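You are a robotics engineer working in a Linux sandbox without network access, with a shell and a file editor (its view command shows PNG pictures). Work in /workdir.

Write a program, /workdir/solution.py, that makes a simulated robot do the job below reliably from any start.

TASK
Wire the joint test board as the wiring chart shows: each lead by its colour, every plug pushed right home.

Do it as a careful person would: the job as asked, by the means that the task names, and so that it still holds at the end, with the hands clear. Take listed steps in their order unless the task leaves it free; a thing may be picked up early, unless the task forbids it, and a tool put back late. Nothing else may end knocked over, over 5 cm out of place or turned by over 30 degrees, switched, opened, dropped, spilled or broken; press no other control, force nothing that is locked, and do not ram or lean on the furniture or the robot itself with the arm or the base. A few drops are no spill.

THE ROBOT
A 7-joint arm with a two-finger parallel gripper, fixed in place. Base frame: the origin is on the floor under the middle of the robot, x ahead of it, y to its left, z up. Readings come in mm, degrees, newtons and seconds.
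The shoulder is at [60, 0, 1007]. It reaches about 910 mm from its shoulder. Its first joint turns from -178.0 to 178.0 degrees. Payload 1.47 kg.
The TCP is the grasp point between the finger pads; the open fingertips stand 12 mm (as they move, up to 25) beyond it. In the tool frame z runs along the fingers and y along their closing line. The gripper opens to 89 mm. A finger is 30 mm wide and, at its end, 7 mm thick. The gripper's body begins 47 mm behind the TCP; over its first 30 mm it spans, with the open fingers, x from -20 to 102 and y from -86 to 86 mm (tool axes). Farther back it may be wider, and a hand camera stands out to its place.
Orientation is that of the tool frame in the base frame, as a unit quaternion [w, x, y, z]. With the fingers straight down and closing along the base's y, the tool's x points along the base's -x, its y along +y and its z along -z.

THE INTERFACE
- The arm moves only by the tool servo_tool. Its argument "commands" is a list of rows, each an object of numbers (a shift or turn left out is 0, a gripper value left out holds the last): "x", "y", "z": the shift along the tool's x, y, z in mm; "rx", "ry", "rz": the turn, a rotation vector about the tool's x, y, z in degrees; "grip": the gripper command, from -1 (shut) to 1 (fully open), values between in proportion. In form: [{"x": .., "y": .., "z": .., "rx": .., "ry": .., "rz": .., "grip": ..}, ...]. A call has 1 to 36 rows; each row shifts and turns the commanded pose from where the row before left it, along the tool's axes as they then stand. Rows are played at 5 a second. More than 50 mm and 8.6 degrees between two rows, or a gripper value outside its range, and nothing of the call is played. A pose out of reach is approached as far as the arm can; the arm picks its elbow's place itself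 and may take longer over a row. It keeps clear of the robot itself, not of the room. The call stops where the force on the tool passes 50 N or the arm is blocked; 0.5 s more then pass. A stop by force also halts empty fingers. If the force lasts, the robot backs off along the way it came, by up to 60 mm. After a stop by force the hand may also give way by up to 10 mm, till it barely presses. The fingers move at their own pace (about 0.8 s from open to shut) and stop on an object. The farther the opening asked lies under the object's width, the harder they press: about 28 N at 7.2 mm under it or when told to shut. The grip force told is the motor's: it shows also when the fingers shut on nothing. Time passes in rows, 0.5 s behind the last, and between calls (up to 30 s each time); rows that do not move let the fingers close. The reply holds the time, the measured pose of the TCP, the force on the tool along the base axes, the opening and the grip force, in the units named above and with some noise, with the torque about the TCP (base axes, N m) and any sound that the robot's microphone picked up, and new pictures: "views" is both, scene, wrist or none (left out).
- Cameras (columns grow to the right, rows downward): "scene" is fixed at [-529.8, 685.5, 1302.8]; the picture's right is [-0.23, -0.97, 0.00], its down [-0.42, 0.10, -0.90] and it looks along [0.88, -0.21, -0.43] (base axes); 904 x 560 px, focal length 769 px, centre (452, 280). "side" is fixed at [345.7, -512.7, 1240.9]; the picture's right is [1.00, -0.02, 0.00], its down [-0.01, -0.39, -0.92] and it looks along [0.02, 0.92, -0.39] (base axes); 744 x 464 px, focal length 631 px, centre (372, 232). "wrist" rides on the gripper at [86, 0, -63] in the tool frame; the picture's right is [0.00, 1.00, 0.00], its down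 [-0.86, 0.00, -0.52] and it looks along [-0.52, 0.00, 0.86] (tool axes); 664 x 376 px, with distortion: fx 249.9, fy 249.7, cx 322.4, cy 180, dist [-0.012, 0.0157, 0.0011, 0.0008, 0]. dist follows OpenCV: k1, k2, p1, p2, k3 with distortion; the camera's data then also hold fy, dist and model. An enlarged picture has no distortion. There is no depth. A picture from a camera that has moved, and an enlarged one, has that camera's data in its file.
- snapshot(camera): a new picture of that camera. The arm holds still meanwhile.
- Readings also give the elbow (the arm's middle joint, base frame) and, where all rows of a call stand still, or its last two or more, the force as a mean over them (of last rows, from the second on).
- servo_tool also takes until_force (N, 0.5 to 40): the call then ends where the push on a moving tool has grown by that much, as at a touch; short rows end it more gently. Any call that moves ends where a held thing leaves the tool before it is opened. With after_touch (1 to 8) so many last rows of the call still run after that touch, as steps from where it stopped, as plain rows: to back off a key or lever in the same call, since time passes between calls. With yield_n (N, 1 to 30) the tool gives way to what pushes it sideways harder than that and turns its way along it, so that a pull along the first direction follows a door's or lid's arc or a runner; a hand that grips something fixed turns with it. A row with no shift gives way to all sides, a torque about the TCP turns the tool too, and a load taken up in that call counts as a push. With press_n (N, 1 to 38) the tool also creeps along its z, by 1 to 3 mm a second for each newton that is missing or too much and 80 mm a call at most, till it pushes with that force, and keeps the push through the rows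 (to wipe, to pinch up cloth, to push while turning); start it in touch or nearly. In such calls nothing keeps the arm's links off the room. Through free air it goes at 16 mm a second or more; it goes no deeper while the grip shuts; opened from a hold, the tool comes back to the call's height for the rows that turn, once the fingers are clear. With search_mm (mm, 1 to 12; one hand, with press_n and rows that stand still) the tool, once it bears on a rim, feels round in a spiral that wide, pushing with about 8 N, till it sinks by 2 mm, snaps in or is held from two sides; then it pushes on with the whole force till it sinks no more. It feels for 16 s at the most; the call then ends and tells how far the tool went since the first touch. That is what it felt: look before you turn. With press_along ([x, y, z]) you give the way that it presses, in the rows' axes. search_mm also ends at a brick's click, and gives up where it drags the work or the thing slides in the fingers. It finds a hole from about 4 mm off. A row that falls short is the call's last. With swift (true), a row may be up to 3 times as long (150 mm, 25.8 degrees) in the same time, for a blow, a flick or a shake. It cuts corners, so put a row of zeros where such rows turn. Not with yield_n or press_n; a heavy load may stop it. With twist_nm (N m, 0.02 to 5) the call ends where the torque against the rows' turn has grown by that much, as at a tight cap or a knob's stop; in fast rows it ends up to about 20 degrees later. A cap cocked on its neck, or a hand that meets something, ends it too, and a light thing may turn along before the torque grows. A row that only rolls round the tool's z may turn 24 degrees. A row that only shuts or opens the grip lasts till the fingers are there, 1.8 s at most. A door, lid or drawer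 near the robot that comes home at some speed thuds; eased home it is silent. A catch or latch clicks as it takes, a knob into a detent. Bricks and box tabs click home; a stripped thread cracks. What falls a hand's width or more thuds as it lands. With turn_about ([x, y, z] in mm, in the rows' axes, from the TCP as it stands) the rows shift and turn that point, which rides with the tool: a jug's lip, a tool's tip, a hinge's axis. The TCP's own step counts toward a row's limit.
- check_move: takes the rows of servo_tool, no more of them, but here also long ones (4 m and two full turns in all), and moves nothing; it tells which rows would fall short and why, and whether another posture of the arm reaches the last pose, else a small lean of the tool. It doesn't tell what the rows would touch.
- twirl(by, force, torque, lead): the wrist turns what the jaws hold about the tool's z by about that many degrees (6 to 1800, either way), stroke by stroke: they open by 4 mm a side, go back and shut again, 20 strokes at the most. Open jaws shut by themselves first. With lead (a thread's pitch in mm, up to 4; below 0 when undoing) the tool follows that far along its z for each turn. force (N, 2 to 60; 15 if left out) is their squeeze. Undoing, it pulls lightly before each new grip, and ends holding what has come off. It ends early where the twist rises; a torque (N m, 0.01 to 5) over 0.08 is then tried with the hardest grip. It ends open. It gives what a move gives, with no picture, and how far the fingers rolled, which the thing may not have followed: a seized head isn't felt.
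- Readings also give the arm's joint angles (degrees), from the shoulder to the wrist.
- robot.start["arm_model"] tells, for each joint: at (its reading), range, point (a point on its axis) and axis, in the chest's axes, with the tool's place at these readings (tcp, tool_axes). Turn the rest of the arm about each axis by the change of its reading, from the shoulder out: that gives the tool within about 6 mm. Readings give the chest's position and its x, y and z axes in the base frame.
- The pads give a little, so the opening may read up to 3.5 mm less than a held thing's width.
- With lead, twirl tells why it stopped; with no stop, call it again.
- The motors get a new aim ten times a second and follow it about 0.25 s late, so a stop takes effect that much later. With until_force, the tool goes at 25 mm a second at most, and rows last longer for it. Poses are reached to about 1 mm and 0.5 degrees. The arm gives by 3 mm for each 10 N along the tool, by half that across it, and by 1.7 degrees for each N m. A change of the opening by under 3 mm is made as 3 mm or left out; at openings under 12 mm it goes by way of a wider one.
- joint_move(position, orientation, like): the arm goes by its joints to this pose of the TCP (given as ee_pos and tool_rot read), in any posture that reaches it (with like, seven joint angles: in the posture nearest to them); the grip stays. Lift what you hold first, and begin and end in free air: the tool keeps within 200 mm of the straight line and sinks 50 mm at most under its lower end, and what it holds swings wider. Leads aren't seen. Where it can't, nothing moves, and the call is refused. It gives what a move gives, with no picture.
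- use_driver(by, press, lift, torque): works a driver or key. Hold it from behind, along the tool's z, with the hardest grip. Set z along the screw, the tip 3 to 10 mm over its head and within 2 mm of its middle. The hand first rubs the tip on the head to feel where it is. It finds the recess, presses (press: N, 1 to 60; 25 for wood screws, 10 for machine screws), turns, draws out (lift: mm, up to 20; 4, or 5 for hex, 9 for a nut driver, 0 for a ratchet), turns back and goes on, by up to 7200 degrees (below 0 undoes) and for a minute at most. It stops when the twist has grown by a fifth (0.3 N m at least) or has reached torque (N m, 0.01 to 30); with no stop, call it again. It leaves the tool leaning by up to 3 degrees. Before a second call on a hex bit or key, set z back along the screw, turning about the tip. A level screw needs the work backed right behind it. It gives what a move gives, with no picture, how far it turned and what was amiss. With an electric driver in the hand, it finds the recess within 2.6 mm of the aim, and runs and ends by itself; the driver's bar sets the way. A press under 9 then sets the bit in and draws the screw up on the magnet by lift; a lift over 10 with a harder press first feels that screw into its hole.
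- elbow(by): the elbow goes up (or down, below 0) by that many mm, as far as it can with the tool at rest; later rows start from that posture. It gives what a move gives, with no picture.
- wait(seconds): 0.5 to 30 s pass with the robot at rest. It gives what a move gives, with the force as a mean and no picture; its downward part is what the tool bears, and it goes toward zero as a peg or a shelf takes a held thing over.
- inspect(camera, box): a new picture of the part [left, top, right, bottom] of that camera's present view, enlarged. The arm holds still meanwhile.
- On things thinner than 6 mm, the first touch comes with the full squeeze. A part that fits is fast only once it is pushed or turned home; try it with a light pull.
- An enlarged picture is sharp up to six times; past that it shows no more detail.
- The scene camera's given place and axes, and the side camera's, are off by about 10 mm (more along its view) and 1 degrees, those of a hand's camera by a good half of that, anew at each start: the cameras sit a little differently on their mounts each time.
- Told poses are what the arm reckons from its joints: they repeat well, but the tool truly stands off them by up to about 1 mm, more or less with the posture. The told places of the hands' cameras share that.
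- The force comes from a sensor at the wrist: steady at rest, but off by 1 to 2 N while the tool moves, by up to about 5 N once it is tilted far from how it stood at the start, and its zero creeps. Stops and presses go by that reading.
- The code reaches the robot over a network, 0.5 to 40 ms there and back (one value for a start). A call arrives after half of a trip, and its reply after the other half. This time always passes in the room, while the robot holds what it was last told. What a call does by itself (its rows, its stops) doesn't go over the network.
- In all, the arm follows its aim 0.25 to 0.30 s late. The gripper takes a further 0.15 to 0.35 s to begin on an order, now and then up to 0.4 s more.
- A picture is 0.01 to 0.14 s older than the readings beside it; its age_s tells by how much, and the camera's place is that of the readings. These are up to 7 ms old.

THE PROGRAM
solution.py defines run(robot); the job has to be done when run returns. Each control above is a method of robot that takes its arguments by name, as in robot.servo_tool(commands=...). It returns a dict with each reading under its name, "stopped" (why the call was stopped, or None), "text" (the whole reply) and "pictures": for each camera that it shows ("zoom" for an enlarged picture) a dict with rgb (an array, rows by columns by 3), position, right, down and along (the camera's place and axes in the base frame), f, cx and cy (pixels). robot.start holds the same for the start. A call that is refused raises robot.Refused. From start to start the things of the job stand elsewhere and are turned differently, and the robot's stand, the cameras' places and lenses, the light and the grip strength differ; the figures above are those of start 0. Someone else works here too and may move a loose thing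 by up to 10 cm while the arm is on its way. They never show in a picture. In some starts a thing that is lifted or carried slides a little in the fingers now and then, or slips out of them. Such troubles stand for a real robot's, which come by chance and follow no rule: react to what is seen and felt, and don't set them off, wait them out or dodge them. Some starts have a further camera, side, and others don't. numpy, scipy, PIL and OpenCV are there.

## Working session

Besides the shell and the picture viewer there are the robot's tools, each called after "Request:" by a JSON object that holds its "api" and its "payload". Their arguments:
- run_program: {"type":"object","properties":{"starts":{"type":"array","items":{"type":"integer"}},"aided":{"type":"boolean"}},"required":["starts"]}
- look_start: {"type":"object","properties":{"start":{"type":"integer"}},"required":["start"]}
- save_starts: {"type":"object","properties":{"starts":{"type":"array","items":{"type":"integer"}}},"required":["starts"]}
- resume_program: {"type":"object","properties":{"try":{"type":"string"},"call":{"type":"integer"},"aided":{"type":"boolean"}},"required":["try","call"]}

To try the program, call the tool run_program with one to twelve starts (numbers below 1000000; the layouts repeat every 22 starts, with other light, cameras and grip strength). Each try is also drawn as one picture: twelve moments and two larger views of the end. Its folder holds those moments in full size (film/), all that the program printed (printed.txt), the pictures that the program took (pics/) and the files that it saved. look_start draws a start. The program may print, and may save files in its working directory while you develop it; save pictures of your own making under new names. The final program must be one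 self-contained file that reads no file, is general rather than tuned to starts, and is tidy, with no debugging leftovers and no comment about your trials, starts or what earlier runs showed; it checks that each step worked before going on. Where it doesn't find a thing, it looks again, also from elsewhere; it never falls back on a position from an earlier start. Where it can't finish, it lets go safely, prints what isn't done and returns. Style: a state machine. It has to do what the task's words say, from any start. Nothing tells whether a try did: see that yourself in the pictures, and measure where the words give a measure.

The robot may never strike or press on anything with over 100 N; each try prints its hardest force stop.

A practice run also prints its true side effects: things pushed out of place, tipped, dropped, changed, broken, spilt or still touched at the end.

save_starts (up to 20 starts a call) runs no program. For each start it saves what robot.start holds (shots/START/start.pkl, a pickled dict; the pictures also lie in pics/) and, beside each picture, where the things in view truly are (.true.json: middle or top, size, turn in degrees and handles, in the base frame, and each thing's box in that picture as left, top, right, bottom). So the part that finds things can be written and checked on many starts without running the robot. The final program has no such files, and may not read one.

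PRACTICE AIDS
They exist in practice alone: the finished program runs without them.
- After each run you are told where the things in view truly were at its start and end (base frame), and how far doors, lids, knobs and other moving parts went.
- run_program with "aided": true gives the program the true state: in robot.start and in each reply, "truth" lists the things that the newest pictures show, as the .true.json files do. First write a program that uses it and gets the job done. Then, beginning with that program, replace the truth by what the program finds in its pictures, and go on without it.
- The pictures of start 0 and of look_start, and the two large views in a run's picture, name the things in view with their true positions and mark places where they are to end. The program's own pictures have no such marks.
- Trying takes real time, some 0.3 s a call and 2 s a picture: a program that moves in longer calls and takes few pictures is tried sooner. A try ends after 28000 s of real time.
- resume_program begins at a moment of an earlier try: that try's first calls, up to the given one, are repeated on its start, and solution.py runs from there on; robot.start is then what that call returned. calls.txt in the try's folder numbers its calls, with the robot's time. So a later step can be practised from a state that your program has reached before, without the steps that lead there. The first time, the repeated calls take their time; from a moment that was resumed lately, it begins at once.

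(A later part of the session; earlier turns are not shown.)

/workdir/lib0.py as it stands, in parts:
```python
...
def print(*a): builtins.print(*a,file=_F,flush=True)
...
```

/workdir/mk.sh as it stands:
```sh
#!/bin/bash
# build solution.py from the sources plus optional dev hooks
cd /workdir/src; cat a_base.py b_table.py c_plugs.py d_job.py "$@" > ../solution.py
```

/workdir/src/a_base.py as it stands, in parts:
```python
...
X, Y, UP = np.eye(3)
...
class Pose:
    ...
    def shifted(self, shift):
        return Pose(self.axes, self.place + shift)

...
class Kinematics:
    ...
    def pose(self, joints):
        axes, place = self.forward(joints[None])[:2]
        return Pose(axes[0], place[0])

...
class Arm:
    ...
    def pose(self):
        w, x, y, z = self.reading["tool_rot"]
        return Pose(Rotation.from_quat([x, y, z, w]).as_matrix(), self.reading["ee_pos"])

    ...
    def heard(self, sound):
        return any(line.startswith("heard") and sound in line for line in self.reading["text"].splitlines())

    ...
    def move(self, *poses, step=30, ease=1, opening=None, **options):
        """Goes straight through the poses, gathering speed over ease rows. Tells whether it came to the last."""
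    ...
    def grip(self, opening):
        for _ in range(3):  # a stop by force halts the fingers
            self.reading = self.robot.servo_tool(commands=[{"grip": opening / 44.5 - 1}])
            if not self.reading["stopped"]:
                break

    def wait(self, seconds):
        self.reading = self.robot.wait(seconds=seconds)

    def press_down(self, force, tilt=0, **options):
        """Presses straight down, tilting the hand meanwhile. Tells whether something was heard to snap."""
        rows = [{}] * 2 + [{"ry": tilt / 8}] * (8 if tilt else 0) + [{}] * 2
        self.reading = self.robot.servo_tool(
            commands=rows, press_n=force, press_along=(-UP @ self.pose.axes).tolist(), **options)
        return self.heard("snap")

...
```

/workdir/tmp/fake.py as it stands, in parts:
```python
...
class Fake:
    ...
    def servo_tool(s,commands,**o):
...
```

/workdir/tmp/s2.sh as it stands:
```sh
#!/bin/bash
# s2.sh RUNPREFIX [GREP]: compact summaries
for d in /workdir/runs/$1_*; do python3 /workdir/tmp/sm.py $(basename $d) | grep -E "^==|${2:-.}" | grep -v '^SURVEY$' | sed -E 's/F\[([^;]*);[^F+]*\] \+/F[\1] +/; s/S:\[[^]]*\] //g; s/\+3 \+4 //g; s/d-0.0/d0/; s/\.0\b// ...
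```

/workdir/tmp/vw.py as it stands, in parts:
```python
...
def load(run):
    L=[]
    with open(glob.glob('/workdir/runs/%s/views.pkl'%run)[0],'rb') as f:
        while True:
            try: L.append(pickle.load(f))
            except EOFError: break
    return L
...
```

Request:
{"api": "run_program", "payload": {"starts": [72,75,79,104,78,88,68,81], "aided": false}}

```text
start 72: the program ran to its end; ended at 584 s after 304 calls; force stops 0; side effects: none; picture: runs/023_start72/film.png
truly, at the start (base frame, mm): red lead middle [638.0, 270.0, 761.0]; red plug middle [556.0, 216.0, 765.0], turned -42.0 degrees; red plug middle [591.0, 184.0, 765.0], turned -43.0 degrees; grey lead middle [500.0, 398.0, 761.0]; grey plug middle [416.0, 342.0, 765.0], turned -42.0 degrees; grey plug middle [452.0, 309.0, 765.0], turned -43.0 degrees; yellow lead middle [569.0, 334.0, 761.0]; yellow plug middle [485.0, 278.0, 765.0], turned -42.0 degrees; yellow plug middle [521.0, 246.0, 765.0], turned -43.0 degrees; blue lead middle [708.0, 207.0, 761.0]; blue plug middle [624.0, 151.0, 765.0], turned -42.0 degrees; blue plug middle [659.0, 119.0, 765.0], turned -43.0 degrees
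truly, at the end (base frame, mm): red lead middle [215.0, 631.0, 898.0]; red plug middle [186.0, 572.0, 807.0], turned -39.0 degrees; red plug middle [258.0, 643.0, 819.0], turned 7.0 degrees; grey lead middle [280.0, 561.0, 831.0]; grey plug middle [228.0, 538.0, 805.0], turned -38.0 degrees; grey plug middle [331.0, 584.0, 817.0], turned -40.0 degrees; yellow lead middle [319.0, 500.0, 889.0]; yellow plug middle [319.0, 466.0, 805.0], turned -69.0 degrees; yellow plug middle [270.0, 505.0, 805.0], turned -54.0 degrees; blue lead middle [374.0, 496.0, 898.0]; blue plug middle [355.0, 437.0, 805.0], turned -54.0 degrees; blue plug middle [404.0, 526.0, 805.0], turned 114.0 degrees; joint test board middle [300.0, 545.0, 777.0], turned -39.0 degrees
truly, parts that move: test lamp switch turns from -7 (shut) to 7 (open) degrees: 7 at the start, 7 to 7 on the way, 7 at the end; tracker power switch turns from -7 (shut) to 7 (open) degrees: -7 at the start, -7 to -7 on the way, -7 at the end
t 584.3 survey:None@34

start 75: the program ran to its end; ended at 611 s after 323 calls; force stops 0; side effects: none; picture: runs/023_start75/film.png
truly, at the start (base frame, mm): red lead middle [570.0, 180.0, 761.0]; red plug middle [484.0, 131.0, 765.0], turned -46.0 degrees; red plug middle [518.0, 97.0, 765.0], turned -46.0 degrees; grey lead middle [440.0, 316.0, 761.0]; grey plug middle [353.0, 266.0, 765.0], turned -46.0 degrees; grey plug middle [386.0, 231.0, 765.0], turned -46.0 degrees; yellow lead middle [505.0, 248.0, 761.0]; yellow plug middle [418.0, 197.0, 765.0], turned -46.0 degrees; yellow plug middle [451.0, 163.0, 765.0], turned -46.0 degrees; blue lead middle [636.0, 113.0, 761.0]; blue plug middle [548.0, 62.0, 765.0], turned -46.0 degrees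; blue plug middle [581.0, 27.0, 765.0], turned -46.0 degrees; joint test board middle [282.0, 509.0, 777.0], turned -59.0 degrees; wiring chart middle [343.0, 797.0, 883.0], turned -45.0 degrees
truly, at the end (base frame, mm): red lead middle [220.0, 637.0, 876.0]; red plug middle [185.0, 574.0, 807.0], turned -75.0 degrees; red plug middle [278.0, 615.0, 819.0], turned 16.0 degrees; grey lead middle [271.0, 537.0, 833.0]; grey plug middle [213.0, 528.0, 805.0], turned -61.0 degrees; grey plug middle [325.0, 535.0, 817.0], turned -61.0 degrees; yellow lead middle [281.0, 460.0, 890.0]; yellow plug middle [272.0, 428.0, 805.0], turned -75.0 degrees; yellow plug middle [241.0, 481.0, 805.0], turned -60.0 degrees; blue lead middle [328.0, 447.0, 892.0]; blue plug middle [296.0, 388.0, 805.0], turned -75.0 degrees; blue plug middle [373.0, 454.0, 805.0], turned 91.0 degrees; joint test board middle [282.0, 509.0, 777.0], turned -59.0 degrees; kitting board middle [515.0, 193.0, 754.0], turned -46.0 degrees; test lamp switch middle [621.0, 605.0, 779.0], turned to 7.0 degrees (shut -7.0, open 7.0); violet test lamp cord middle [685.0, 357.0, 756.0]
truly, parts that move: test lamp switch turns from -7 (shut) to 7 (open) degrees: 7 at the start, 7 to 7 on the way, 7 at the end; tracker power switch turns from -7 (shut) to 7 (open) degrees: -7 at the start, -7 to -7 on the way, -7 at the end
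t 611.4 survey:None@33 check:red@598

start 79: the program ran to its end; ended at 571 s after 300 calls; force stops 0; side effects: none; picture: runs/023_start79/film.png
truly, at the start (base frame, mm): red lead middle [528.0, 282.0, 761.0]; red plug middle [441.0, 236.0, 765.0], turned -48.0 degrees; red plug middle [473.0, 200.0, 765.0], turned -49.0 degrees; grey lead middle [404.0, 423.0, 761.0]; grey plug middle [315.0, 376.0, 765.0], turned -48.0 degrees; grey plug middle [347.0, 340.0, 765.0], turned -49.0 degrees; yellow lead middle [466.0, 352.0, 761.0]; yellow plug middle [377.0, 305.0, 765.0], turned -48.0 degrees; yellow plug middle [409.0, 269.0, 765.0], turned -49.0 degrees; blue lead middle [591.0, 212.0, 761.0]; blue plug middle [501.0, 164.0, 765.0], turned -48.0 degrees; blue plug middle [533.0, 128.0, 765.0], turned -49.0 degrees; joint test board middle [164.0, 545.0, 777.0], turned -39.0 degrees
truly, at the end (base frame, mm): red lead middle [84.0, 623.0, 902.0]; red plug middle [50.0, 573.0, 807.0], turned -40.0 degrees; red plug middle [124.0, 642.0, 819.0], turned 21.0 degrees; grey lead middle [138.0, 566.0, 838.0]; grey plug middle [92.0, 538.0, 805.0], turned -40.0 degrees; grey plug middle [195.0, 583.0, 817.0], turned -41.0 degrees; yellow lead middle [180.0, 499.0, 890.0]; yellow plug middle [182.0, 465.0, 805.0], turned -55.0 degrees; yellow plug middle [134.0, 505.0, 805.0], turned -40.0 degrees; blue lead middle [229.0, 502.0, 892.0]; blue plug middle [217.0, 436.0, 805.0], turned -55.0 degrees; blue plug middle [268.0, 524.0, 805.0], turned 113.0 degrees; joint test board middle [164.0, 545.0, 777.0], turned -39.0 degrees
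truly, parts that move: test lamp switch turns from -7 (shut) to 7 (open) degrees: 7 at the start, 7 to 7 on the way, 7 at the end; tracker power switch turns from -7 (shut) to 7 (open) degrees: -7 at the start, -7 to -7 on the way, -7 at the end; log key slides from 0 (shut) to 5 (open) mm: -0 at the start, -0 to -0 on the way, -0 at the end
t 570.5 survey:None@31

start 104: the program ran to its end; ended at 840 s after 409 calls; force stops 0; side effects: none; picture: runs/023_start104/film.png
truly, at the start (base frame, mm): red lead middle [618.0, 244.0, 761.0]; red plug middle [533.0, 194.0, 765.0], turned -45.0 degrees; red plug middle [567.0, 160.0, 765.0], turned -45.0 degrees; grey lead middle [486.0, 379.0, 761.0]; grey plug middle [400.0, 327.0, 765.0], turned -45.0 degrees; grey plug middle [434.0, 293.0, 765.0], turned -45.0 degrees; yellow lead middle [552.0, 311.0, 761.0]; yellow plug middle [466.0, 260.0, 765.0], turned -45.0 degrees; yellow plug middle [499.0, 226.0, 765.0], turned -45.0 degrees; blue lead middle [685.0, 178.0, 761.0]; blue plug middle [598.0, 126.0, 765.0], turned -45.0 degrees; blue plug middle [631.0, 92.0, 765.0], turned -45.0 degrees; joint test board middle [308.0, 536.0, 777.0], turned -22.0 degrees; kitting board middle [564.0, 257.0, 754.0], turned -45.0 degrees
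truly, at the end (base frame, mm): red lead middle [214.0, 584.0, 902.0]; red plug middle [191.0, 530.0, 807.0], turned -53.0 degrees; red plug middle [241.0, 618.0, 819.0], turned 23.0 degrees; grey lead middle [279.0, 556.0, 841.0]; grey plug middle [241.0, 509.0, 805.0], turned -23.0 degrees; grey plug middle [327.0, 582.0, 817.0], turned -23.0 degrees; yellow lead middle [340.0, 491.0, 891.0]; yellow plug middle [349.0, 465.0, 805.0], turned -67.0 degrees; yellow plug middle [291.0, 489.0, 805.0], turned -7.0 degrees; blue lead middle [388.0, 511.0, 896.0]; blue plug middle [391.0, 448.0, 805.0], turned -22.0 degrees; blue plug middle [413.0, 547.0, 805.0], turned 130.0 degrees; joint test board middle [308.0, 536.0, 777.0], turned -22.0 degrees; wiring chart middle [381.0, 834.0, 883.0], turned -45.0 degrees
truly, parts that move: test lamp switch turns from -7 (shut) to 7 (open) degrees: 7 at the start, 7 to 7 on the way, 7 at the end; tracker power switch turns from -7 (shut) to 7 (open) degrees: -7 at the start, -7 to -7 on the way, -7 at the end; log key slides from 0 (shut) to 5 (open) mm: -0 at the start, -0 to -0 on the way, -0 at the end
t 840.1 survey:None@34 unplug:grey@285 unplug:grey@372 unplug:grey@459

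start 78: the program ran to its end; ended at 602 s after 312 calls; force stops 0; side effects: none; picture: runs/023_start78/film.png
truly, at the start (base frame, mm): red lead middle [458.0, 278.0, 761.0]; red plug middle [375.0, 226.0, 765.0], turned -44.0 degrees; red plug middle [409.0, 192.0, 765.0], turned -44.0 degrees; grey lead middle [323.0, 409.0, 761.0]; grey plug middle [238.0, 355.0, 765.0], turned -44.0 degrees; grey plug middle [273.0, 321.0, 765.0], turned -44.0 degrees; yellow lead middle [391.0, 343.0, 761.0]; yellow plug middle [306.0, 289.0, 765.0], turned -44.0 degrees; yellow plug middle [340.0, 256.0, 765.0], turned -44.0 degrees; blue lead middle [527.0, 213.0, 761.0]; blue plug middle [441.0, 159.0, 765.0], turned -44.0 degrees; blue plug middle [476.0, 126.0, 765.0], turned -44.0 degrees; kitting board middle [404.0, 289.0, 754.0], turned -44.0 degrees; joint test board middle [115.0, 586.0, 777.0], turned -68.0 degrees; violet test lamp cord middle [544.0, 428.0, 756.0]
truly, at the end (base frame, mm): red lead middle [77.0, 718.0, 881.0]; red plug middle [127.0, 691.0, 819.0], turned -112.0 degrees; red plug middle [29.0, 666.0, 809.0], turned -77.0 degrees; grey lead middle [124.0, 640.0, 862.0]; grey plug middle [49.0, 616.0, 805.0], turned -69.0 degrees; grey plug middle [161.0, 605.0, 817.0], turned -70.0 degrees; yellow lead middle [107.0, 544.0, 889.0]; yellow plug middle [92.0, 507.0, 805.0], turned -69.0 degrees; yellow plug middle [69.0, 565.0, 805.0], turned -70.0 degrees; blue lead middle [148.0, 524.0, 887.0]; blue plug middle [109.0, 465.0, 805.0], turned -84.0 degrees; blue plug middle [196.0, 518.0, 805.0], turned 97.0 degrees; joint test board middle [115.0, 586.0, 777.0], turned -68.0 degrees
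truly, parts that move: test lamp switch turns from -7 (shut) to 7 (open) degrees: 7 at the start, 7 to 7 on the way, 7 at the end; tracker power switch turns from -7 (shut) to 7 (open) degrees: -7 at the start, -7 to -7 on the way, -7 at the end
t 601.9 survey:None@35

start 88: the program ran to its end; ended at 656 s after 337 calls; force stops 0; side effects: none; picture: runs/023_start88/film.png
truly, at the start (base frame, mm): red lead middle [560.0, 231.0, 761.0]; red plug middle [474.0, 182.0, 765.0], turned -46.0 degrees; red plug middle [508.0, 147.0, 765.0], turned -46.0 degrees; grey lead middle [430.0, 367.0, 761.0]; grey plug middle [343.0, 316.0, 765.0], turned -46.0 degrees; grey plug middle [376.0, 282.0, 765.0], turned -46.0 degrees; yellow lead middle [495.0, 299.0, 761.0]; yellow plug middle [408.0, 248.0, 765.0], turned -46.0 degrees; yellow plug middle [441.0, 214.0, 765.0], turned -46.0 degrees; blue lead middle [625.0, 164.0, 761.0]; blue plug middle [538.0, 113.0, 765.0], turned -46.0 degrees; blue plug middle [571.0, 78.0, 765.0], turned -46.0 degrees; joint test board middle [232.0, 514.0, 777.0], turned -19.0 degrees; kitting board middle [505.0, 244.0, 754.0], turned -46.0 degrees; wiring chart middle [312.0, 826.0, 883.0], turned -43.0 degrees
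truly, at the end (base frame, mm): red lead middle [130.0, 562.0, 901.0]; red plug middle [116.0, 502.0, 807.0], turned -35.0 degrees; red plug middle [161.0, 592.0, 819.0], turned 25.0 degrees; grey lead middle [197.0, 554.0, 862.0]; grey plug middle [167.0, 484.0, 805.0], turned -20.0 degrees; grey plug middle [248.0, 561.0, 817.0], turned -20.0 degrees; yellow lead middle [268.0, 459.0, 893.0]; yellow plug middle [277.0, 446.0, 805.0], turned -64.0 degrees; yellow plug middle [218.0, 466.0, 805.0], turned -35.0 degrees; blue lead middle [301.0, 497.0, 890.0]; blue plug middle [320.0, 430.0, 805.0], turned -4.0 degrees; blue plug middle [336.0, 530.0, 805.0], turned 132.0 degrees; joint test board middle [232.0, 514.0, 777.0], turned -19.0 degrees
truly, parts that move: test lamp switch turns from -7 (shut) to 7 (open) degrees: 7 at the start, 7 to 7 on the way, 7 at the end; tracker power switch turns from -7 (shut) to 7 (open) degrees: -7 at the start, -7 to -7 on the way, -7 at the end; log key slides from 0 (shut) to 5 (open) mm: -0 at the start, -0 to -0 on the way, -0 at the end
t 655.6 survey:None@31 unplug:grey@280

start 68: the program ran to its end; ended at 575 s after 300 calls; force stops 0; side effects: none; picture: runs/023_start68/film.png
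truly, at the start (base frame, mm): red lead middle [675.0, 293.0, 761.0]; red plug middle [591.0, 242.0, 765.0], turned -44.0 degrees; red plug middle [625.0, 208.0, 765.0], turned -44.0 degrees; grey lead middle [541.0, 425.0, 761.0]; grey plug middle [456.0, 372.0, 765.0], turned -44.0 degrees; grey plug middle [490.0, 338.0, 765.0], turned -44.0 degrees; yellow lead middle [608.0, 359.0, 761.0]; yellow plug middle [522.0, 306.0, 765.0], turned -44.0 degrees; yellow plug middle [557.0, 272.0, 765.0], turned -44.0 degrees; blue lead middle [743.0, 228.0, 761.0]; blue plug middle [657.0, 174.0, 765.0], turned -44.0 degrees; blue plug middle [691.0, 141.0, 765.0], turned -44.0 degrees; joint test board middle [346.0, 564.0, 777.0], turned -42.0 degrees; kitting board middle [620.0, 304.0, 754.0], turned -44.0 degrees
truly, at the end (base frame, mm): red lead middle [271.0, 645.0, 902.0]; red plug middle [234.0, 597.0, 807.0], turned -57.0 degrees; red plug middle [310.0, 663.0, 819.0], turned 3.0 degrees; grey lead middle [342.0, 569.0, 835.0]; grey plug middle [274.0, 561.0, 805.0], turned -42.0 degrees; grey plug middle [379.0, 602.0, 817.0], turned -42.0 degrees; yellow lead middle [359.0, 511.0, 892.0]; yellow plug middle [361.0, 484.0, 805.0], turned -72.0 degrees; yellow plug middle [315.0, 525.0, 805.0], turned -58.0 degrees; blue lead middle [400.0, 527.0, 882.0]; blue plug middle [396.0, 453.0, 805.0], turned -56.0 degrees; blue plug middle [449.0, 540.0, 805.0], turned 110.0 degrees; joint test board middle [346.0, 564.0, 777.0], turned -42.0 degrees
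truly, parts that move: test lamp switch turns from -7 (shut) to 7 (open) degrees: 7 at the start, 7 to 7 on the way, 7 at the end; tracker power switch turns from -7 (shut) to 7 (open) degrees: -7 at the start, -7 to -7 on the way, -7 at the end
t 574.5 survey:None@34

start 81: the program ran to its end; ended at 580 s after 314 calls; force stops 0; side effects: none; picture: runs/023_start81/film.png
truly, at the start (base frame, mm): red lead middle [465.0, 231.0, 761.0]; red plug middle [378.0, 185.0, 765.0], turned -48.0 degrees; red plug middle [410.0, 149.0, 765.0], turned -48.0 degrees; grey lead middle [339.0, 371.0, 761.0]; grey plug middle [251.0, 323.0, 765.0], turned -48.0 degrees; grey plug middle [283.0, 288.0, 765.0], turned -48.0 degrees; yellow lead middle [402.0, 301.0, 761.0]; yellow plug middle [313.0, 253.0, 765.0], turned -48.0 degrees; yellow plug middle [346.0, 218.0, 765.0], turned -48.0 degrees; blue lead middle [529.0, 162.0, 761.0]; blue plug middle [439.0, 114.0, 765.0], turned -48.0 degrees; blue plug middle [472.0, 78.0, 765.0], turned -48.0 degrees; kitting board middle [411.0, 246.0, 754.0], turned -48.0 degrees; violet test lamp plug middle [707.0, 198.0, 825.0], turned -135.0 degrees
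truly, at the end (base frame, mm): red lead middle [36.0, 589.0, 877.0]; red plug middle [91.0, 592.0, 819.0], turned -80.0 degrees; red plug middle [23.0, 517.0, 807.0], turned -35.0 degrees; grey lead middle [112.0, 515.0, 837.0]; grey plug middle [68.0, 486.0, 805.0], turned -35.0 degrees; grey plug middle [167.0, 539.0, 817.0], turned -36.0 degrees; yellow lead middle [158.0, 453.0, 890.0]; yellow plug middle [163.0, 420.0, 805.0], turned -50.0 degrees; yellow plug middle [112.0, 455.0, 805.0], turned -35.0 degrees; blue lead middle [207.0, 460.0, 892.0]; blue plug middle [201.0, 393.0, 805.0], turned -50.0 degrees; blue plug middle [244.0, 485.0, 805.0], turned 117.0 degrees; joint test board middle [139.0, 498.0, 777.0], turned -35.0 degrees
truly, parts that move: test lamp switch turns from -7 (shut) to 7 (open) degrees: 7 at the start, 7 to 7 on the way, 7 at the end; tracker power switch turns from -7 (shut) to 7 (open) degrees: -7 at the start, -7 to -7 on the way, -7 at the end; log key slides from 0 (shut) to 5 (open) mm: -0 at the start, -0 to -0 on the way, -0 at the end
t 579.7 survey:None@34
```

```bash
cd /workdir; tmp/s2.sh 023_start78 . 260 2>/dev/null; python3 tmp/sm.py 023_start78 | cut -c1-260; grep -n "press\|looks_home" runs/023_start78/dbg.txt | cut -c1-300
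```

```text
== 023_start78_*
== 023_start78
SURVEY
42 red POWE F[0.99 [431,105,16]L-1;0.96 [475,125,16]L1] +3 +4 (c4 th28 d1.5 w14.0) spot[1,-169] S:[-0.8 -0.4 -0. ] sw0 H0.94/28 nosnap SNAP nosnap
124 red 24 F[0.92 [-46,-140,13]L37] +3 +4 (c4 th28 d6.0 w14.0) S:[-0.5 -0.6 -0. ] sw45 H0.98/26 nosnap SNAP nosnap
198 gre JOIN F[0.84 [304,48,17]L-4;0.84 [260,28,17]L-3] +3 +4 (c3 th28 d1.5 w16.0) spot[218,19] S:[-1. -0.2 -0. ] sw0 H0.83/27 SNAP
277 gre DRIV F[0.92 [188,71,15]L25] +3 +4 (c2 th28 d6.0 w16.0) S:[-0.3 -0.1 -0. ] sw0 H0.86/27 SNAP
331 yel CHA F[0.98 [390,86,17]L-1;0.98 [347,67,17]L-1] +3 +4 (c6 th28 d-0.0 w14.0) spot[224,-50] S:[ 0.7 -0.4 -0. ] sw0 H0.95/28 SNAP
406 yel CURR REF F[0.93 [202,-40,12]L16] +3 +4 (c5 th28 d6.0 w14.0) S:[-1. -0.3 -0. ] sw0 H0.95/28 SNAP
457 blu CHB F[0.95 [518,144,15]L2;0.95 [561,163,17]L2] +3 +4 (c7 th28 d-0.0 w14.0) spot[270,-50] S:[-0.6 -0.7 -0. ] sw-15 H0.92/28 SNAP
534 blu FORC REF F[0.93 [268,-31,13]L22] +3 +4 (c10 th28 d6.0 w14.0) S:[-0. -0. -0.] sw75 H0.93/26 SNAP
589 blu CHECK
71:    #61 press 115.7 [-108, -75, 69] az88 t69 J [103, 59, 17, 74, -83, 88, 130] F5 w 14.0 ['the tool went since the first touch: [-4.3, -0.3, -8.4]', 'stopped in row 4: it sank and bears again, or is held from two sides; the commanded pose is now the measured o'] []
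72:    #62 press 118.7 [-109, -71, 71] az87 t61 J [100, 57, 20, 73, -79, 84, 127] F33 w 14.4 ['heard: snap'] []
73:    #63 press 120.1 [-108, -70, 72] az88 t60 J [99, 55, 21, 75, -78, 83, 127] F5 w 14.0  []
118:    #97 press 189.5 [-81, 39, 87] az134 t63 J [62, 37, 29, 108, -136, 38, 137] F13 w 14.0 ['the tool went since the first touch: [0.3, -1.0, -3.5]'] []
119:    #98 press 192.5 [-82, 40, 82] az134 t62 J [62, 38, 29, 108, -136, 38, 136] F30 w 14.0 ['heard: snap'] []
120:    #99 press 193.9 [-82, 40, 82] az134 t61 J [62, 38, 29, 107, -134, 36, 134] F14 w 14.0  []
167:    #132 press 274.2 [-1, 28, 81] az88 t65 J [100, 37, 1, 105, -81, 65, 138] F4 w 16.0 ['the tool went since the first touch: [-1.3, -0.9, -13.9]', 'heard: snap', 'stopped in row 4: it sank and bears again, or is held from two sides; the commanded pose is now the measured o'] []
210:    #164 press 328.4 [-52, -67, 71] az90 t64 J [97, 45, 19, 95, -82, 80, 137] F4 w 16.0 ['the tool went since the first touch: [-1.5, -0.3, -9.6]', 'heard: snap', 'stopped in row 4: it sank and bears again, or is held from two sides; the commanded pose is now the measured o'] []
257:    #197 press 403.1 [64, -73, 70] az89 t64 J [91, 30, 23, 122, -82, 78, 148] F3 w 14.0 ['the tool went since the first touch: [-1.3, 0.0, -10.8]', 'heard: snap', 'stopped in row 4: it sank and bears again, or is held from two sides; the commanded pose is now the measured o'] []
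301:    #230 press 454.4 [1, -67, 70] az89 t63 J [95, 37, 20, 108, -81, 78, 142] F3 w 14.0 ['the tool went since the first touch: [-1.5, -0.3, -9.9]', 'heard: snap', 'stopped in row 4: it sank and bears again, or is held from two sides; the commanded pose is now the measured o'] []
349:    #264 press 530.6 [104, -72, 70] az73 t64 J [91, 32, 23, 117, -70, 86, 152] F4 w 14.0 ['the tool went since the first touch: [-2.0, 0.4, -11.1]', 'heard: snap', 'stopped in row 4: it sank and bears again, or is held from two sides; the commanded pose is now the measured o'] []
395:    #299 press 585.3 [110, 46, 70] az166 t65 J [65, 16, 1, 141, 138, 46, -163] F4 w 14.0 ['the tool went since the first touch: [0.2, -0.8, -10.4]', 'heard: snap', 'stopped in row 4: it sank and bears again, or is held from two sides; the commanded pose is now the measured o'] []
407:   > looks_home red True
408:   > looks_home red True
409:   > looks_home grey True
410:   > looks_home grey True
411:   > looks_home yellow True
412:   > looks_home yellow True
413:   > looks_home blue True
414:   > looks_home blue True
```

View /workdir/runs/023_start78/film.png

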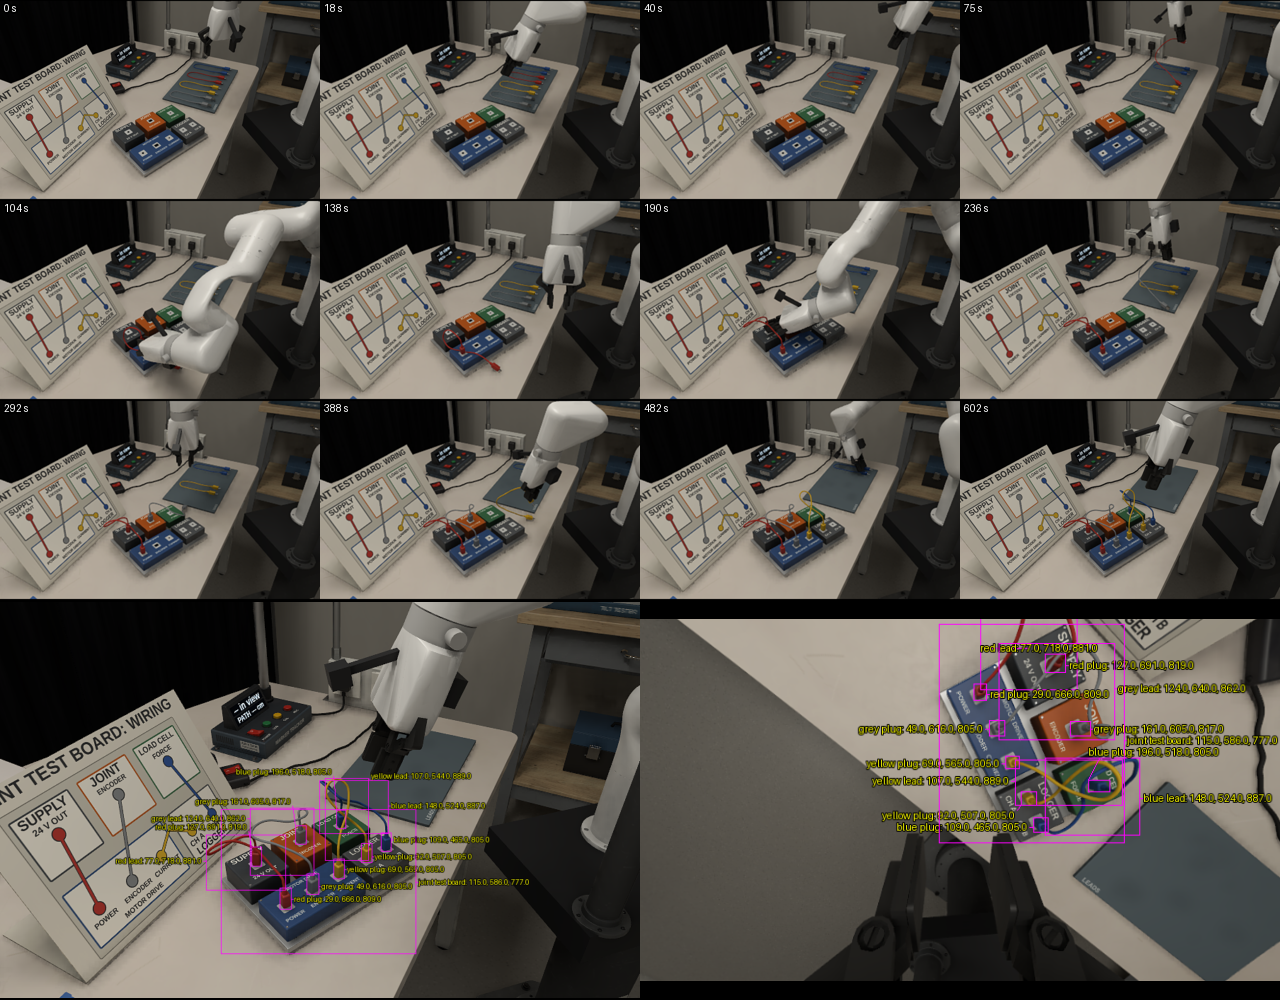

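```bash
cd /workdir && sed -n 60,80p runs/023_start78/dbg.txt | cut -c1-260; sed -n 55,70p runs/023_start78/calls.txt | cut -c1-200; cat src/dev_resume.py; cat src/dev_truth.py | head -40
```

```text
    #53 move 97.5 [-67, -153, 205] az90 t13 J [73, 31, 43, 86, -36, 74, 102] F0 w 14.0  []
    #54 move 99.1 [-77, -144, 190] az90 t15 J [75, 34, 42, 84, -39, 73, 102] F0 w 14.0  []
## carry red POWER 99.1
    #55 leg 100.8 [-106, -70, 133] az90 t60 J [96, 46, 23, 82, -79, 82, 125] F3 w 14.0  []
    look 10 None
   > sight_socket shift [-0.8 -0.4 -0. ] swing 0
## insert red POWER 101.8
    #58 move 103.9 [-107, -71, 103] az90 t60 J [96, 49, 22, 81, -80, 81, 127] F3 w 14.0  []
    look 11 76
   > fit_held 0.94 theta 28 from 28 tip moved [ 0.  -0.2  0.6]
    #60 move 108.2 [-106, -71, 86] az90 t61 J [98, 52, 21, 80, -80, 82, 128] F3 w 14.0  []
    #61 press 115.7 [-108, -75, 69] az88 t69 J [103, 59, 17, 74, -83, 88, 130] F5 w 14.0 ['the tool went since the first touch: [-4.3, -0.3, -8.4]', 'stopped in row 4: it sank and bears again, or is held from two sides; the commanded pose is now the measured o
    #62 press 118.7 [-109, -71, 71] az87 t61 J [100, 57, 20, 73, -79, 84, 127] F33 w 14.4 ['heard: snap'] []
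    #63 press 120.1 [-108, -70, 72] az88 t60 J [99, 55, 21, 75, -78, 83, 127] F5 w 14.0  []
    #64 grip 121.5 [-109, -70, 71] az88 t60 J [99, 55, 20, 75, -78, 83, 127] F5 w 32.0  []
    #65 move 123.6 [-113, -157, 141] az88 t60 J [106, 51, 23, 71, -73, 93, 124] F2 w 32.0  []
## choose red POWER 123.6
## find red 24 V OUT 123.6
    #66 leg 125.0 [-113, -157, 231] az88 t60 J [107, 45, 24, 68, -72, 97, 116] F3 w 32.0  []
    #67 leg 126.8 [-93, -130, 242] az119 t23 J [105, 45, 18, 56, -50, 99, 61] F2 w 32.0  []
    #68 leg 128.5 [-72, -103, 238] az163 t-6 J [97, 42, 13, 55, -27, 96, 14] F1 w 32.0  []
55 100.8 s joint_move
56 101.8 s wait
57 101.9 s inspect
58 103.9 s servo_tool
59 103.9 s inspect
60 108.2 s servo_tool
61 115.7 s servo_tool
62 118.7 s servo_tool
63 120.1 s servo_tool
64 121.5 s servo_tool
65 123.6 s servo_tool
66 125.0 s joint_move
67 126.8 s joint_move
68 128.5 s joint_move
69 130.1 s joint_move
70 131.9 s joint_move

# ---- DEV resume: /workdir/tmp/resume.json = {"time": [run, state, stop-after-n-states]}
import json, re
_run = run
def run(robot):
    global RESUME, LIMIT
    cfg = json.load(open('/workdir/tmp/resume.json'))
    t = robot.start['time_s']; name, state, secs = cfg[min(cfg, key=lambda k: abs(float(k) - t))]
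    LIMIT = t + secs
    first = pickle.load(open('/workdir/shots/%d/start.pkl' % (int(name.split('start')[1]) % 22), 'rb'))
    L = []
    with open('/workdir/runs/%s/views.pkl' % name, 'rb') as f:
        while True:
            try: L.append(pickle.load(f))
            except EOFError: break
    d = [v for v in L if v['time'] <= t + 0.5][-1]; nx = [v for v in L if v['time'] > t + 0.5][0]
    class R:
        start = first; Refused = robot.Refused
        def __getattr__(s, n): return getattr(robot, n)
    def RESUME(j):
        j.arm.reading = robot.start; j.arm.mount_error = Pose(*d['err']); j.arm.gain = d['gain']
        j.board = Pose(*d['board']); j.table = Table(j.board)
        m = cv2.imread('/workdir/runs/%s/map.png' % name)[::-1].transpose(1, 0, 2) > 0
        j.table.bare, j.table.mat = m[..., 0].copy(), m[..., 1].copy(); j.table.ground = np.maximum(j.table.blocks, j.table.mat * MAT_HEIGHT)
        j.seated = {k: Seat(Plug(*p[:len(Plug._fields)]), Pose(*q)) for k, (p, q) in nx['seated'].items()}
        j.colour, j.socket = d['colour'], d['socket']; j.mark_obstacles()
        if state != 'choose':
            j.plug = Plug(*nx['kind'][:len(Plug._fields)]); j.plug = PLUGS[j.colour] if j.plug.width == PLUGS[j.colour].width else sideways(PLUGS[j.colour])
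            j.held = Pose(*nx['held']); j.grasp = Grasp(0, j.plug, j.arm.pose @ j.held, j.arm.pose)
        return getattr(j, state)
    _run(R())
def STOP(j, state): return state and state.__name__ in ('unplug', 'pick', 'check') and j.anchor and STOP_AT_PICK
STOP_AT_PICK = True


# ---- DEV truth in place of the plug perception
def _pose_of(t, pin):
    R = attitude(t['yaw'] + 90, 90 - t['tilt'])
    return Pose(R, np.array(t['centre']) - R[:, 0] * (18 - pin / 2))
def _find(self, place, span):
    self.arm.reading = self.robot.servo_tool(commands=[{}], views='wrist')
    out = []
    for t in _truth(self.colour):
        p = _pose_of(t, PLUGS[self.colour].pin)
        if all(np.linalg.norm((self.board @ s).place - p.place) > 12 for s in self.seated.values()):
            low = self.table.height_over(p.outer(corners((0, 26, -7, 7, -7, 7)))).min()
            out.append(p.shifted(UP * max(0, min(1, -low))))
    return out
def _confirm(self, view):
    c = [p for p in _find(self, None, None) if np.linalg.norm(p.place - self.plug.place) < 15]
    return c[0] if c else None
def _board(self):
    self.arm.look(self.board.outer([0, 0, 45]), 380)
    t = min(_truth(self.colour), key=lambda t: np.linalg.norm(t['centre'] - self.arm.pose.place))
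    pose = self.arm.pose @ self.held
    d = (90 - t['tilt']) - np.degrees(np.arcsin(pose.axes[2, 0]))
    theta = np.degrees(np.arcsin(-self.held.axes[2, 0])) + (d if abs(d) > 1 else 0)
    R = turn(Y, theta); c = self.arm.pose.inner(t['centre']) * (1, 0, 1)
    new = Pose(R, c - R[:, 0] * (18 - PLUGS[self.colour].pin / 2))
    log('held', self.held.place, '->', new.place, 'dtheta %.1f' % d)
    self.held = new
    return True
Job.find_plugs = _find
Job.confirm_plug = _confirm
Job.board_in_place = _board
Job.measure_held = lambda self, view: self.held
```

```bash
cd /workdir && cat > src/dev_p.py <<'E'

def run(robot):
    first = dict(robot.start)
    class R:
        Refused = robot.Refused
        def __getattr__(s, n): return getattr(robot, n)
    import pickle
    R.start = pickle.load(open('/workdir/shots/12/start.pkl', 'rb'))
    arm = Arm(R()); arm.reading = robot.start
    def show(tag):
        r = arm.reading
        t = robot.servo_tool(commands=[{}], views='wrist')
        print(tag, r['ee_pos'], 't%.1f' % np.degrees(np.arcsin(arm.pose.axes[2, 0])), r['wrist_force'], r['wrist_torque'], r['width'], arm.heard('snap'),
              [(x['centre'], x.get('yaw'), x.get('tilt')) for x in t['truth'] if x['name'] == 'red plug' and x['centre'][2] > 790])
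    show('at')
    arm.press_down(30); show('press30')
    arm.press_down(5); show('ease')
    arm.grip(22); show('open')
    arm.wait(3); show('wait')
    arm.grip(0); show('shut')
    arm.press_down(23); show('press23')
    arm.press_down(5); show('ease')
    arm.grip(32); show('open')
E
./mk.sh dev_p.py; ls runs/023_start78
```

```text
calls.txt
dbg.txt
film
film.png
map.png
pics
printed.txt
solution.py
views.pkl
```

Request:
{"api": "resume_program", "payload": {"try": "023_start78", "call": 62, "aided": true}}

```text
start 78: the program ran to its end; ended at 139 s after 17 calls; force stops 0; side effects: none; picture: runs/024_start78/film.png
truly, at the start (base frame, mm): red lead middle [458.0, 278.0, 761.0]; red plug middle [375.0, 226.0, 765.0], turned -44.0 degrees; red plug middle [409.0, 192.0, 765.0], turned -44.0 degrees; grey lead middle [323.0, 409.0, 761.0]; grey plug middle [238.0, 355.0, 765.0], turned -44.0 degrees; grey plug middle [273.0, 321.0, 765.0], turned -44.0 degrees; yellow lead middle [391.0, 343.0, 761.0]; yellow plug middle [306.0, 289.0, 765.0], turned -44.0 degrees; yellow plug middle [340.0, 256.0, 765.0], turned -44.0 degrees; blue lead middle [527.0, 213.0, 761.0]; blue plug middle [441.0, 159.0, 765.0], turned -44.0 degrees; blue plug middle [476.0, 126.0, 765.0], turned -44.0 degrees; kitting board middle [404.0, 289.0, 754.0], turned -44.0 degrees; joint test board middle [115.0, 586.0, 777.0], turned -68.0 degrees; violet test lamp cord middle [544.0, 428.0, 756.0]
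truly, at the end (base frame, mm): red lead middle [42.0, 672.0, 818.0]; red plug middle [-34.0, 582.0, 764.0], turned -118.0 degrees; red plug middle [28.0, 666.0, 809.0], turned -71.0 degrees; grey lead middle [323.0, 409.0, 761.0]; grey plug middle [238.0, 355.0, 765.0], turned -44.0 degrees; grey plug middle [273.0, 322.0, 765.0], turned -44.0 degrees; yellow lead middle [391.0, 343.0, 761.0]; yellow plug middle [305.0, 289.0, 765.0], turned -44.0 degrees; yellow plug middle [340.0, 256.0, 765.0], turned -44.0 degrees; blue lead middle [527.0, 213.0, 761.0]; blue plug middle [441.0, 159.0, 765.0], turned -44.0 degrees; blue plug middle [475.0, 126.0, 765.0], turned -44.0 degrees; joint test board middle [115.0, 586.0, 777.0], turned -68.0 degrees; wiring chart middle [223.0, 886.0, 883.0], turned -46.0 degrees; kitting board middle [247.0, 600.0, 450.0], turned -45.0 degrees
truly, parts that move: test lamp switch turns from -7 (shut) to 7 (open) degrees: 7 at the start, 7 to 7 on the way, 7 at the end
at [7.7, 659.9, 820.7] t61.0 [0.1, -12.1, 30.9] [-0.53, -0.42, -0.5] 14.4 True [([29.0, 667.0, 807.0], -73.0, 3)]
press30 [7.7, 659.9, 820.7] t60.9 [0.1, -11.9, 29.7] [-0.5, -0.39, -0.48] 14.4 False [([29.0, 667.0, 807.0], -73.0, 3)]
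ease [8.3, 659.7, 821.6] t59.7 [-0.2, 1.3, 4.7] [-0.22, 0.1, -0.21] 14.0 False [([30.0, 667.0, 807.0], -72.0, 3)]
open [8.1, 660.1, 821.7] t59.4 [-0.1, 2.8, 5.0] [-0.22, 0.28, -0.17] 22.0 False [([28.0, 667.0, 809.0], -74.0, 5)]
wait [8.0, 660.1, 821.7] t59.4 [-0.2, 2.8, 4.7] [-0.22, 0.25, -0.18] 22.0 False [([28.0, 667.0, 809.0], -74.0, 5)]
shut [7.8, 658.9, 821.8] t59.4 [-0.6, 0.6, 5.9] [-0.3, 0.25, -0.26] 14.0 False [([28.0, 666.0, 809.0], -71.0, 4)]
press23 [7.5, 659.2, 821.2] t60.3 [-0.8, -8.6, 23.2] [-0.5, -0.11, -0.44] 14.0 False [([28.0, 666.0, 809.0], -72.0, 5)]
ease [8.0, 659.2, 821.6] t59.3 [-1.5, 0.4, 3.6] [-0.29, 0.27, -0.23] 14.0 False [([28.0, 666.0, 809.0], -71.0, 5)]
open [9.1, 659.2, 821.0] t59.3 [0.2, 1.5, 2.1] [-0.19, 0.27, -0.18] 32.0 False [([28.0, 666.0, 809.0], -71.0, 5)]
```

```bash
cd /workdir && cat > src/dev_p.py <<'E'

def run(robot):
    class R:
        Refused = robot.Refused
        def __getattr__(s, n): return getattr(robot, n)
    import pickle
    R.start = pickle.load(open('/workdir/shots/12/start.pkl', 'rb'))
    arm = Arm(R()); arm.reading = robot.start; p0 = arm.pose.place
    def show(tag):
        r = arm.reading
        t = robot.servo_tool(commands=[{}], views='wrist')
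        x = min((x for x in t['truth'] if x['name'].endswith('plug')), key=lambda x: np.linalg.norm(x['centre'] - p0))
        print(tag, np.round(r['ee_pos'] - p0, 1), 't%.1f' % np.degrees(np.arcsin(arm.pose.axes[2, 0])), r['wrist_force'], r['width'], 'SNAP' * arm.heard('snap'), x['centre'][2], x.get('tilt'))
    show('at')
    if arm.reading['wrist_force'][2] > 14: arm.press_down(5); show('ease')
    for i in range(12):
        up = dict(zip('xyz', (0.7 * UP @ arm.pose.axes).tolist()))
        arm.reading = robot.servo_tool(commands=[up, {}, {}]); show('pull')
E
./mk.sh dev_p.py
```

```text
(no output)
```

Request:
{"api": "resume_program", "payload": {"try": "023_start78", "call": 62, "aided": true}}

```text
start 78: the program ran to its end; ended at 145 s after 27 calls; force stops 0; side effects: jb red lead b is still touched; picture: runs/025_start78/film.png
truly, at the start (base frame, mm): red lead middle [458.0, 278.0, 761.0]; red plug middle [375.0, 226.0, 765.0], turned -44.0 degrees; red plug middle [409.0, 192.0, 765.0], turned -44.0 degrees; grey lead middle [323.0, 409.0, 761.0]; grey plug middle [238.0, 355.0, 765.0], turned -44.0 degrees; grey plug middle [273.0, 321.0, 765.0], turned -44.0 degrees; yellow lead middle [391.0, 343.0, 761.0]; yellow plug middle [306.0, 289.0, 765.0], turned -44.0 degrees; yellow plug middle [340.0, 256.0, 765.0], turned -44.0 degrees; blue lead middle [527.0, 213.0, 761.0]; blue plug middle [441.0, 159.0, 765.0], turned -44.0 degrees; blue plug middle [476.0, 126.0, 765.0], turned -44.0 degrees; kitting board middle [404.0, 289.0, 754.0], turned -44.0 degrees; joint test board middle [115.0, 586.0, 777.0], turned -68.0 degrees; violet test lamp cord middle [544.0, 428.0, 756.0]
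truly, at the end (base frame, mm): red lead middle [44.0, 673.0, 820.0]; red plug middle [-29.0, 578.0, 764.0], turned -115.0 degrees; red plug middle [30.0, 667.0, 816.0], turned -72.0 degrees; grey lead middle [323.0, 409.0, 761.0]; grey plug middle [238.0, 355.0, 765.0], turned -44.0 degrees; grey plug middle [273.0, 322.0, 765.0], turned -44.0 degrees; yellow lead middle [391.0, 343.0, 761.0]; yellow plug middle [305.0, 289.0, 765.0], turned -44.0 degrees; yellow plug middle [340.0, 256.0, 765.0], turned -44.0 degrees; blue lead middle [527.0, 213.0, 761.0]; blue plug middle [441.0, 159.0, 765.0], turned -44.0 degrees; blue plug middle [475.0, 126.0, 765.0], turned -44.0 degrees; joint test board middle [115.0, 586.0, 777.0], turned -68.0 degrees; wiring chart middle [223.0, 886.0, 883.0], turned -46.0 degrees
at [0. 0. 0.] t61.0 [0.1, -12.1, 30.9] 14.4 SNAP 807.0 3
ease [ 0.8 -0.1  0.8] t59.7 [0.1, 1.6, 4.5] 14.0  807.0 3
pull [ 0.8 -0.2  1. ] t59.8 [0.3, 1.5, 4.3] 14.0  808.0 3
pull [ 0.9 -0.2  1.1] t59.6 [0.1, 2.0, 2.5] 14.0  808.0 3
pull [ 0.9 -0.2  1.1] t59.6 [0.2, 2.0, 2.2] 14.0  808.0 3
pull [ 1.  -0.4  1.5] t59.5 [0.4, 2.0, 0.1] 14.0  808.0 3
pull [ 1.  -0.4  1.8] t59.5 [-0.3, 1.7, -1.2] 14.0  808.0 3
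pull [ 0.9 -0.3  3.2] t59.5 [0.0, 1.5, -1.0] 14.0  810.0 3
pull [ 0.9 -0.3  3.2] t59.5 [-0.3, 1.7, -0.4] 14.0  810.0 3
pull [ 1.1 -0.3  3.9] t59.4 [-0.4, 1.7, -3.0] 14.0  811.0 3
pull [ 1.1 -0.3  4.1] t59.4 [-0.8, 1.6, -2.8] 14.0  811.0 3
pull [ 1.  -0.3  6.7] t59.5 [-0.7, 0.7, 1.7] 14.0  813.0 3
pull [ 0.9 -0.3  6.7] t59.6 [0.0, 1.9, 2.1] 14.0  813.0 3
pull [ 1.  -0.3  6.8] t59.4 [0.0, 2.2, -1.0] 14.0  816.0 3
```

Request:
{"api": "resume_program", "payload": {"try": "023_start78", "call": 98, "aided": true}}

```text
start 78: the program ran to its end; ended at 219 s after 27 calls; force stops 0; side effects: jb red lead a is still touched; picture: runs/026_start78/film.png
truly, at the start (base frame, mm): red lead middle [458.0, 278.0, 761.0]; red plug middle [375.0, 226.0, 765.0], turned -44.0 degrees; red plug middle [409.0, 192.0, 765.0], turned -44.0 degrees; grey lead middle [323.0, 409.0, 761.0]; grey plug middle [238.0, 355.0, 765.0], turned -44.0 degrees; grey plug middle [273.0, 321.0, 765.0], turned -44.0 degrees; yellow lead middle [391.0, 343.0, 761.0]; yellow plug middle [306.0, 289.0, 765.0], turned -44.0 degrees; yellow plug middle [340.0, 256.0, 765.0], turned -44.0 degrees; blue lead middle [527.0, 213.0, 761.0]; blue plug middle [441.0, 159.0, 765.0], turned -44.0 degrees; blue plug middle [476.0, 126.0, 765.0], turned -44.0 degrees; kitting board middle [404.0, 289.0, 754.0], turned -44.0 degrees; joint test board middle [115.0, 586.0, 777.0], turned -68.0 degrees; violet test lamp cord middle [544.0, 428.0, 756.0]
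truly, at the end (base frame, mm): red lead middle [79.0, 718.0, 880.0]; red plug middle [130.0, 690.0, 820.0], turned -114.0 degrees; red plug middle [31.0, 665.0, 809.0], turned -78.0 degrees; grey lead middle [323.0, 409.0, 761.0]; grey plug middle [238.0, 355.0, 765.0], turned -44.0 degrees; grey plug middle [273.0, 322.0, 765.0], turned -44.0 degrees; yellow lead middle [391.0, 343.0, 761.0]; yellow plug middle [305.0, 289.0, 765.0], turned -44.0 degrees; yellow plug middle [340.0, 256.0, 765.0], turned -44.0 degrees; blue lead middle [527.0, 213.0, 761.0]; blue plug middle [441.0, 159.0, 765.0], turned -44.0 degrees; blue plug middle [475.0, 126.0, 765.0], turned -44.0 degrees; joint test board middle [116.0, 585.0, 777.0], turned -69.0 degrees; wiring chart middle [223.0, 886.0, 883.0], turned -46.0 degrees; violet test lamp middle [475.0, 708.0, 792.0], turned -173.0 degrees; test lamp switch middle [479.0, 676.0, 779.0], turned to 7.0 degrees (shut -7.0, open 7.0)
truly, parts that move: test lamp switch turns from -7 (shut) to 7 (open) degrees: 7 at the start, 7 to 7 on the way, 7 at the end
at [0. 0. 0.] t62.0 [-6.2, -2.0, 29.5] 14.0 SNAP 819.0 1
ease [0.5 0.6 0.5] t60.6 [-4.9, 11.9, 5.0] 14.0  819.0 3
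pull [0.5 0.5 0.5] t60.7 [-5.2, 12.6, 3.4] 14.0  819.0 2
pull [0.5 0.5 0.5] t60.7 [-5.0, 12.8, 3.8] 14.0  819.0 2
pull [0.5 0.5 0.5] t60.7 [-5.3, 13.7, 2.1] 14.0  819.0 2
pull [0.6 0.5 0.6] t60.6 [-5.1, 14.5, 0.8] 14.0  819.0 3
pull [0.6 0.5 0.6] t60.6 [-5.1, 14.3, 0.9] 14.0  819.0 3
pull [0.6 0.5 0.6] t60.5 [-5.3, 15.2, -0.7] 14.0  819.0 3
pull [0.9 0.3 0.7] t60.4 [-5.0, 15.9, -1.7] 14.0  819.0 3
pull [0.9 0.3 0.7] t60.4 [-5.0, 15.7, -1.8] 14.0  819.0 3
pull [ 1.7 -0.7  0.8] t60.3 [-4.3, 14.6, -2.5] 14.0  819.0 3
pull [ 1.8 -0.7  0.8] t60.2 [-4.3, 13.5, -2.6] 14.0  819.0 3
pull [ 1.9 -0.7  0.8] t60.2 [-4.0, 14.0, -3.7] 14.0  819.0 3
pull [ 2.7 -1.   1.2] t60.1 [-3.3, 13.3, -4.5] 14.0  820.0 3
```

```bash
cd /workdir && for r in runs/017_* runs/019_* runs/020_* runs/021_* runs/023_*; do python3 tmp/sm.py $(basename $r) | grep -E "nosnap" | sed -E "s/^/$(basename $r) /; s/F\[.*\) //; s/spot\[[^]]*\] //; s/S:\[[^]]*\] //g" | cut -c1-130; done; cat > src/dev_p.py <<'E'

def run(robot):
    class R:
        Refused = robot.Refused
        def __getattr__(s, n): return getattr(robot, n)
    import pickle
    R.start = pickle.load(open('/workdir/shots/12/start.pkl', 'rb'))
    arm = Arm(R()); arm.reading = robot.start; p0 = arm.pose.place
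    def show(tag):
        r = arm.reading
        t = robot.servo_tool(commands=[{}], views='wrist')
        x = min((x for x in t['truth'] if x['name'].endswith('plug')), key=lambda x: np.linalg.norm(x['centre'] - p0))
        print(tag, np.round(r['ee_pos'] - p0, 1), 't%.1f' % np.degrees(np.arcsin(arm.pose.axes[2, 0])), r['wrist_force'], t['wrist_force'][2], r['width'], 'SNAP' * arm.heard('snap'), bool(r['stopped']), x['centre'][2], x.get('tilt'))
    show('at')
    if arm.reading['wrist_force'][2] > 14: arm.press_down(5); show('ease')
    for i in range(7):
        arm.move(arm.pose.shifted(5 * UP), step=0.4, until_force=4); show('pull')
        if not arm.reading['stopped']: break
E
./mk.sh dev_p.py
```

```text
017_start15 166 red 24 sw45 H1.00/22 nosnap SNAP FORCE
017_start2 38 red POWE land(38,-122,15)t54 sw-15 H1.00/14 nosnap SNAP
017_start3 273 gre DRIV sw0 H0.73/5 nosnap SNAP
019_start34 42 red POWE land(6,-143,14)t63 sw0 H0.99/28 nosnap SNAP nosnap
019_start40 36 red POWE land(19,-141,13)t62 sw-15 H0.95/23 nosnap SNAP nosnap
019_start40 623 blu CHB sw60 H0.85/-1 nosnap SNAP nosnap
019_start40 679 blu CHECK doubt:grey nosnap nosnap
020_start32 39 red POWE land(10,-146,12)t64 sw-15 H0.99/27 nosnap SNAP nosnap
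020_start38 230 gre DRIV sw0 H0.74/33 nosnap SNAP nosnap
020_start41 37 red POWE land(47,-126,13)t59 sw-0 H0.97/28 nosnap SNAP nosnap
020_start42 42 red POWE land(-16,-130,14)t56 sw-15 H0.95/28 nosnap SNAP nosnap
020_start47 39 red POWE land(34,-116,16)t52 sw0 H0.98/28 nosnap SNAP nosnap
021_start56 113 red 24 sw45 H0.98/27 nosnap SNAP nosnap
021_start56 733 blu CHECK doubt:yellow nosnap nosnap
021_start60 681 blu CHECK doubt:blue nosnap nosnap
023_start72 114 red 24 sw45 H0.92/27 nosnap SNAP nosnap
023_start75 113 red 24 sw75 H0.98/28 nosnap SNAP nosnap
023_start75 567 blu CHECK doubt:red nosnap nosnap
023_start78 42 red POWE sw0 H0.94/28 nosnap SNAP nosnap
023_start78 124 red 24 sw45 H0.98/26 nosnap SNAP nosnap
```

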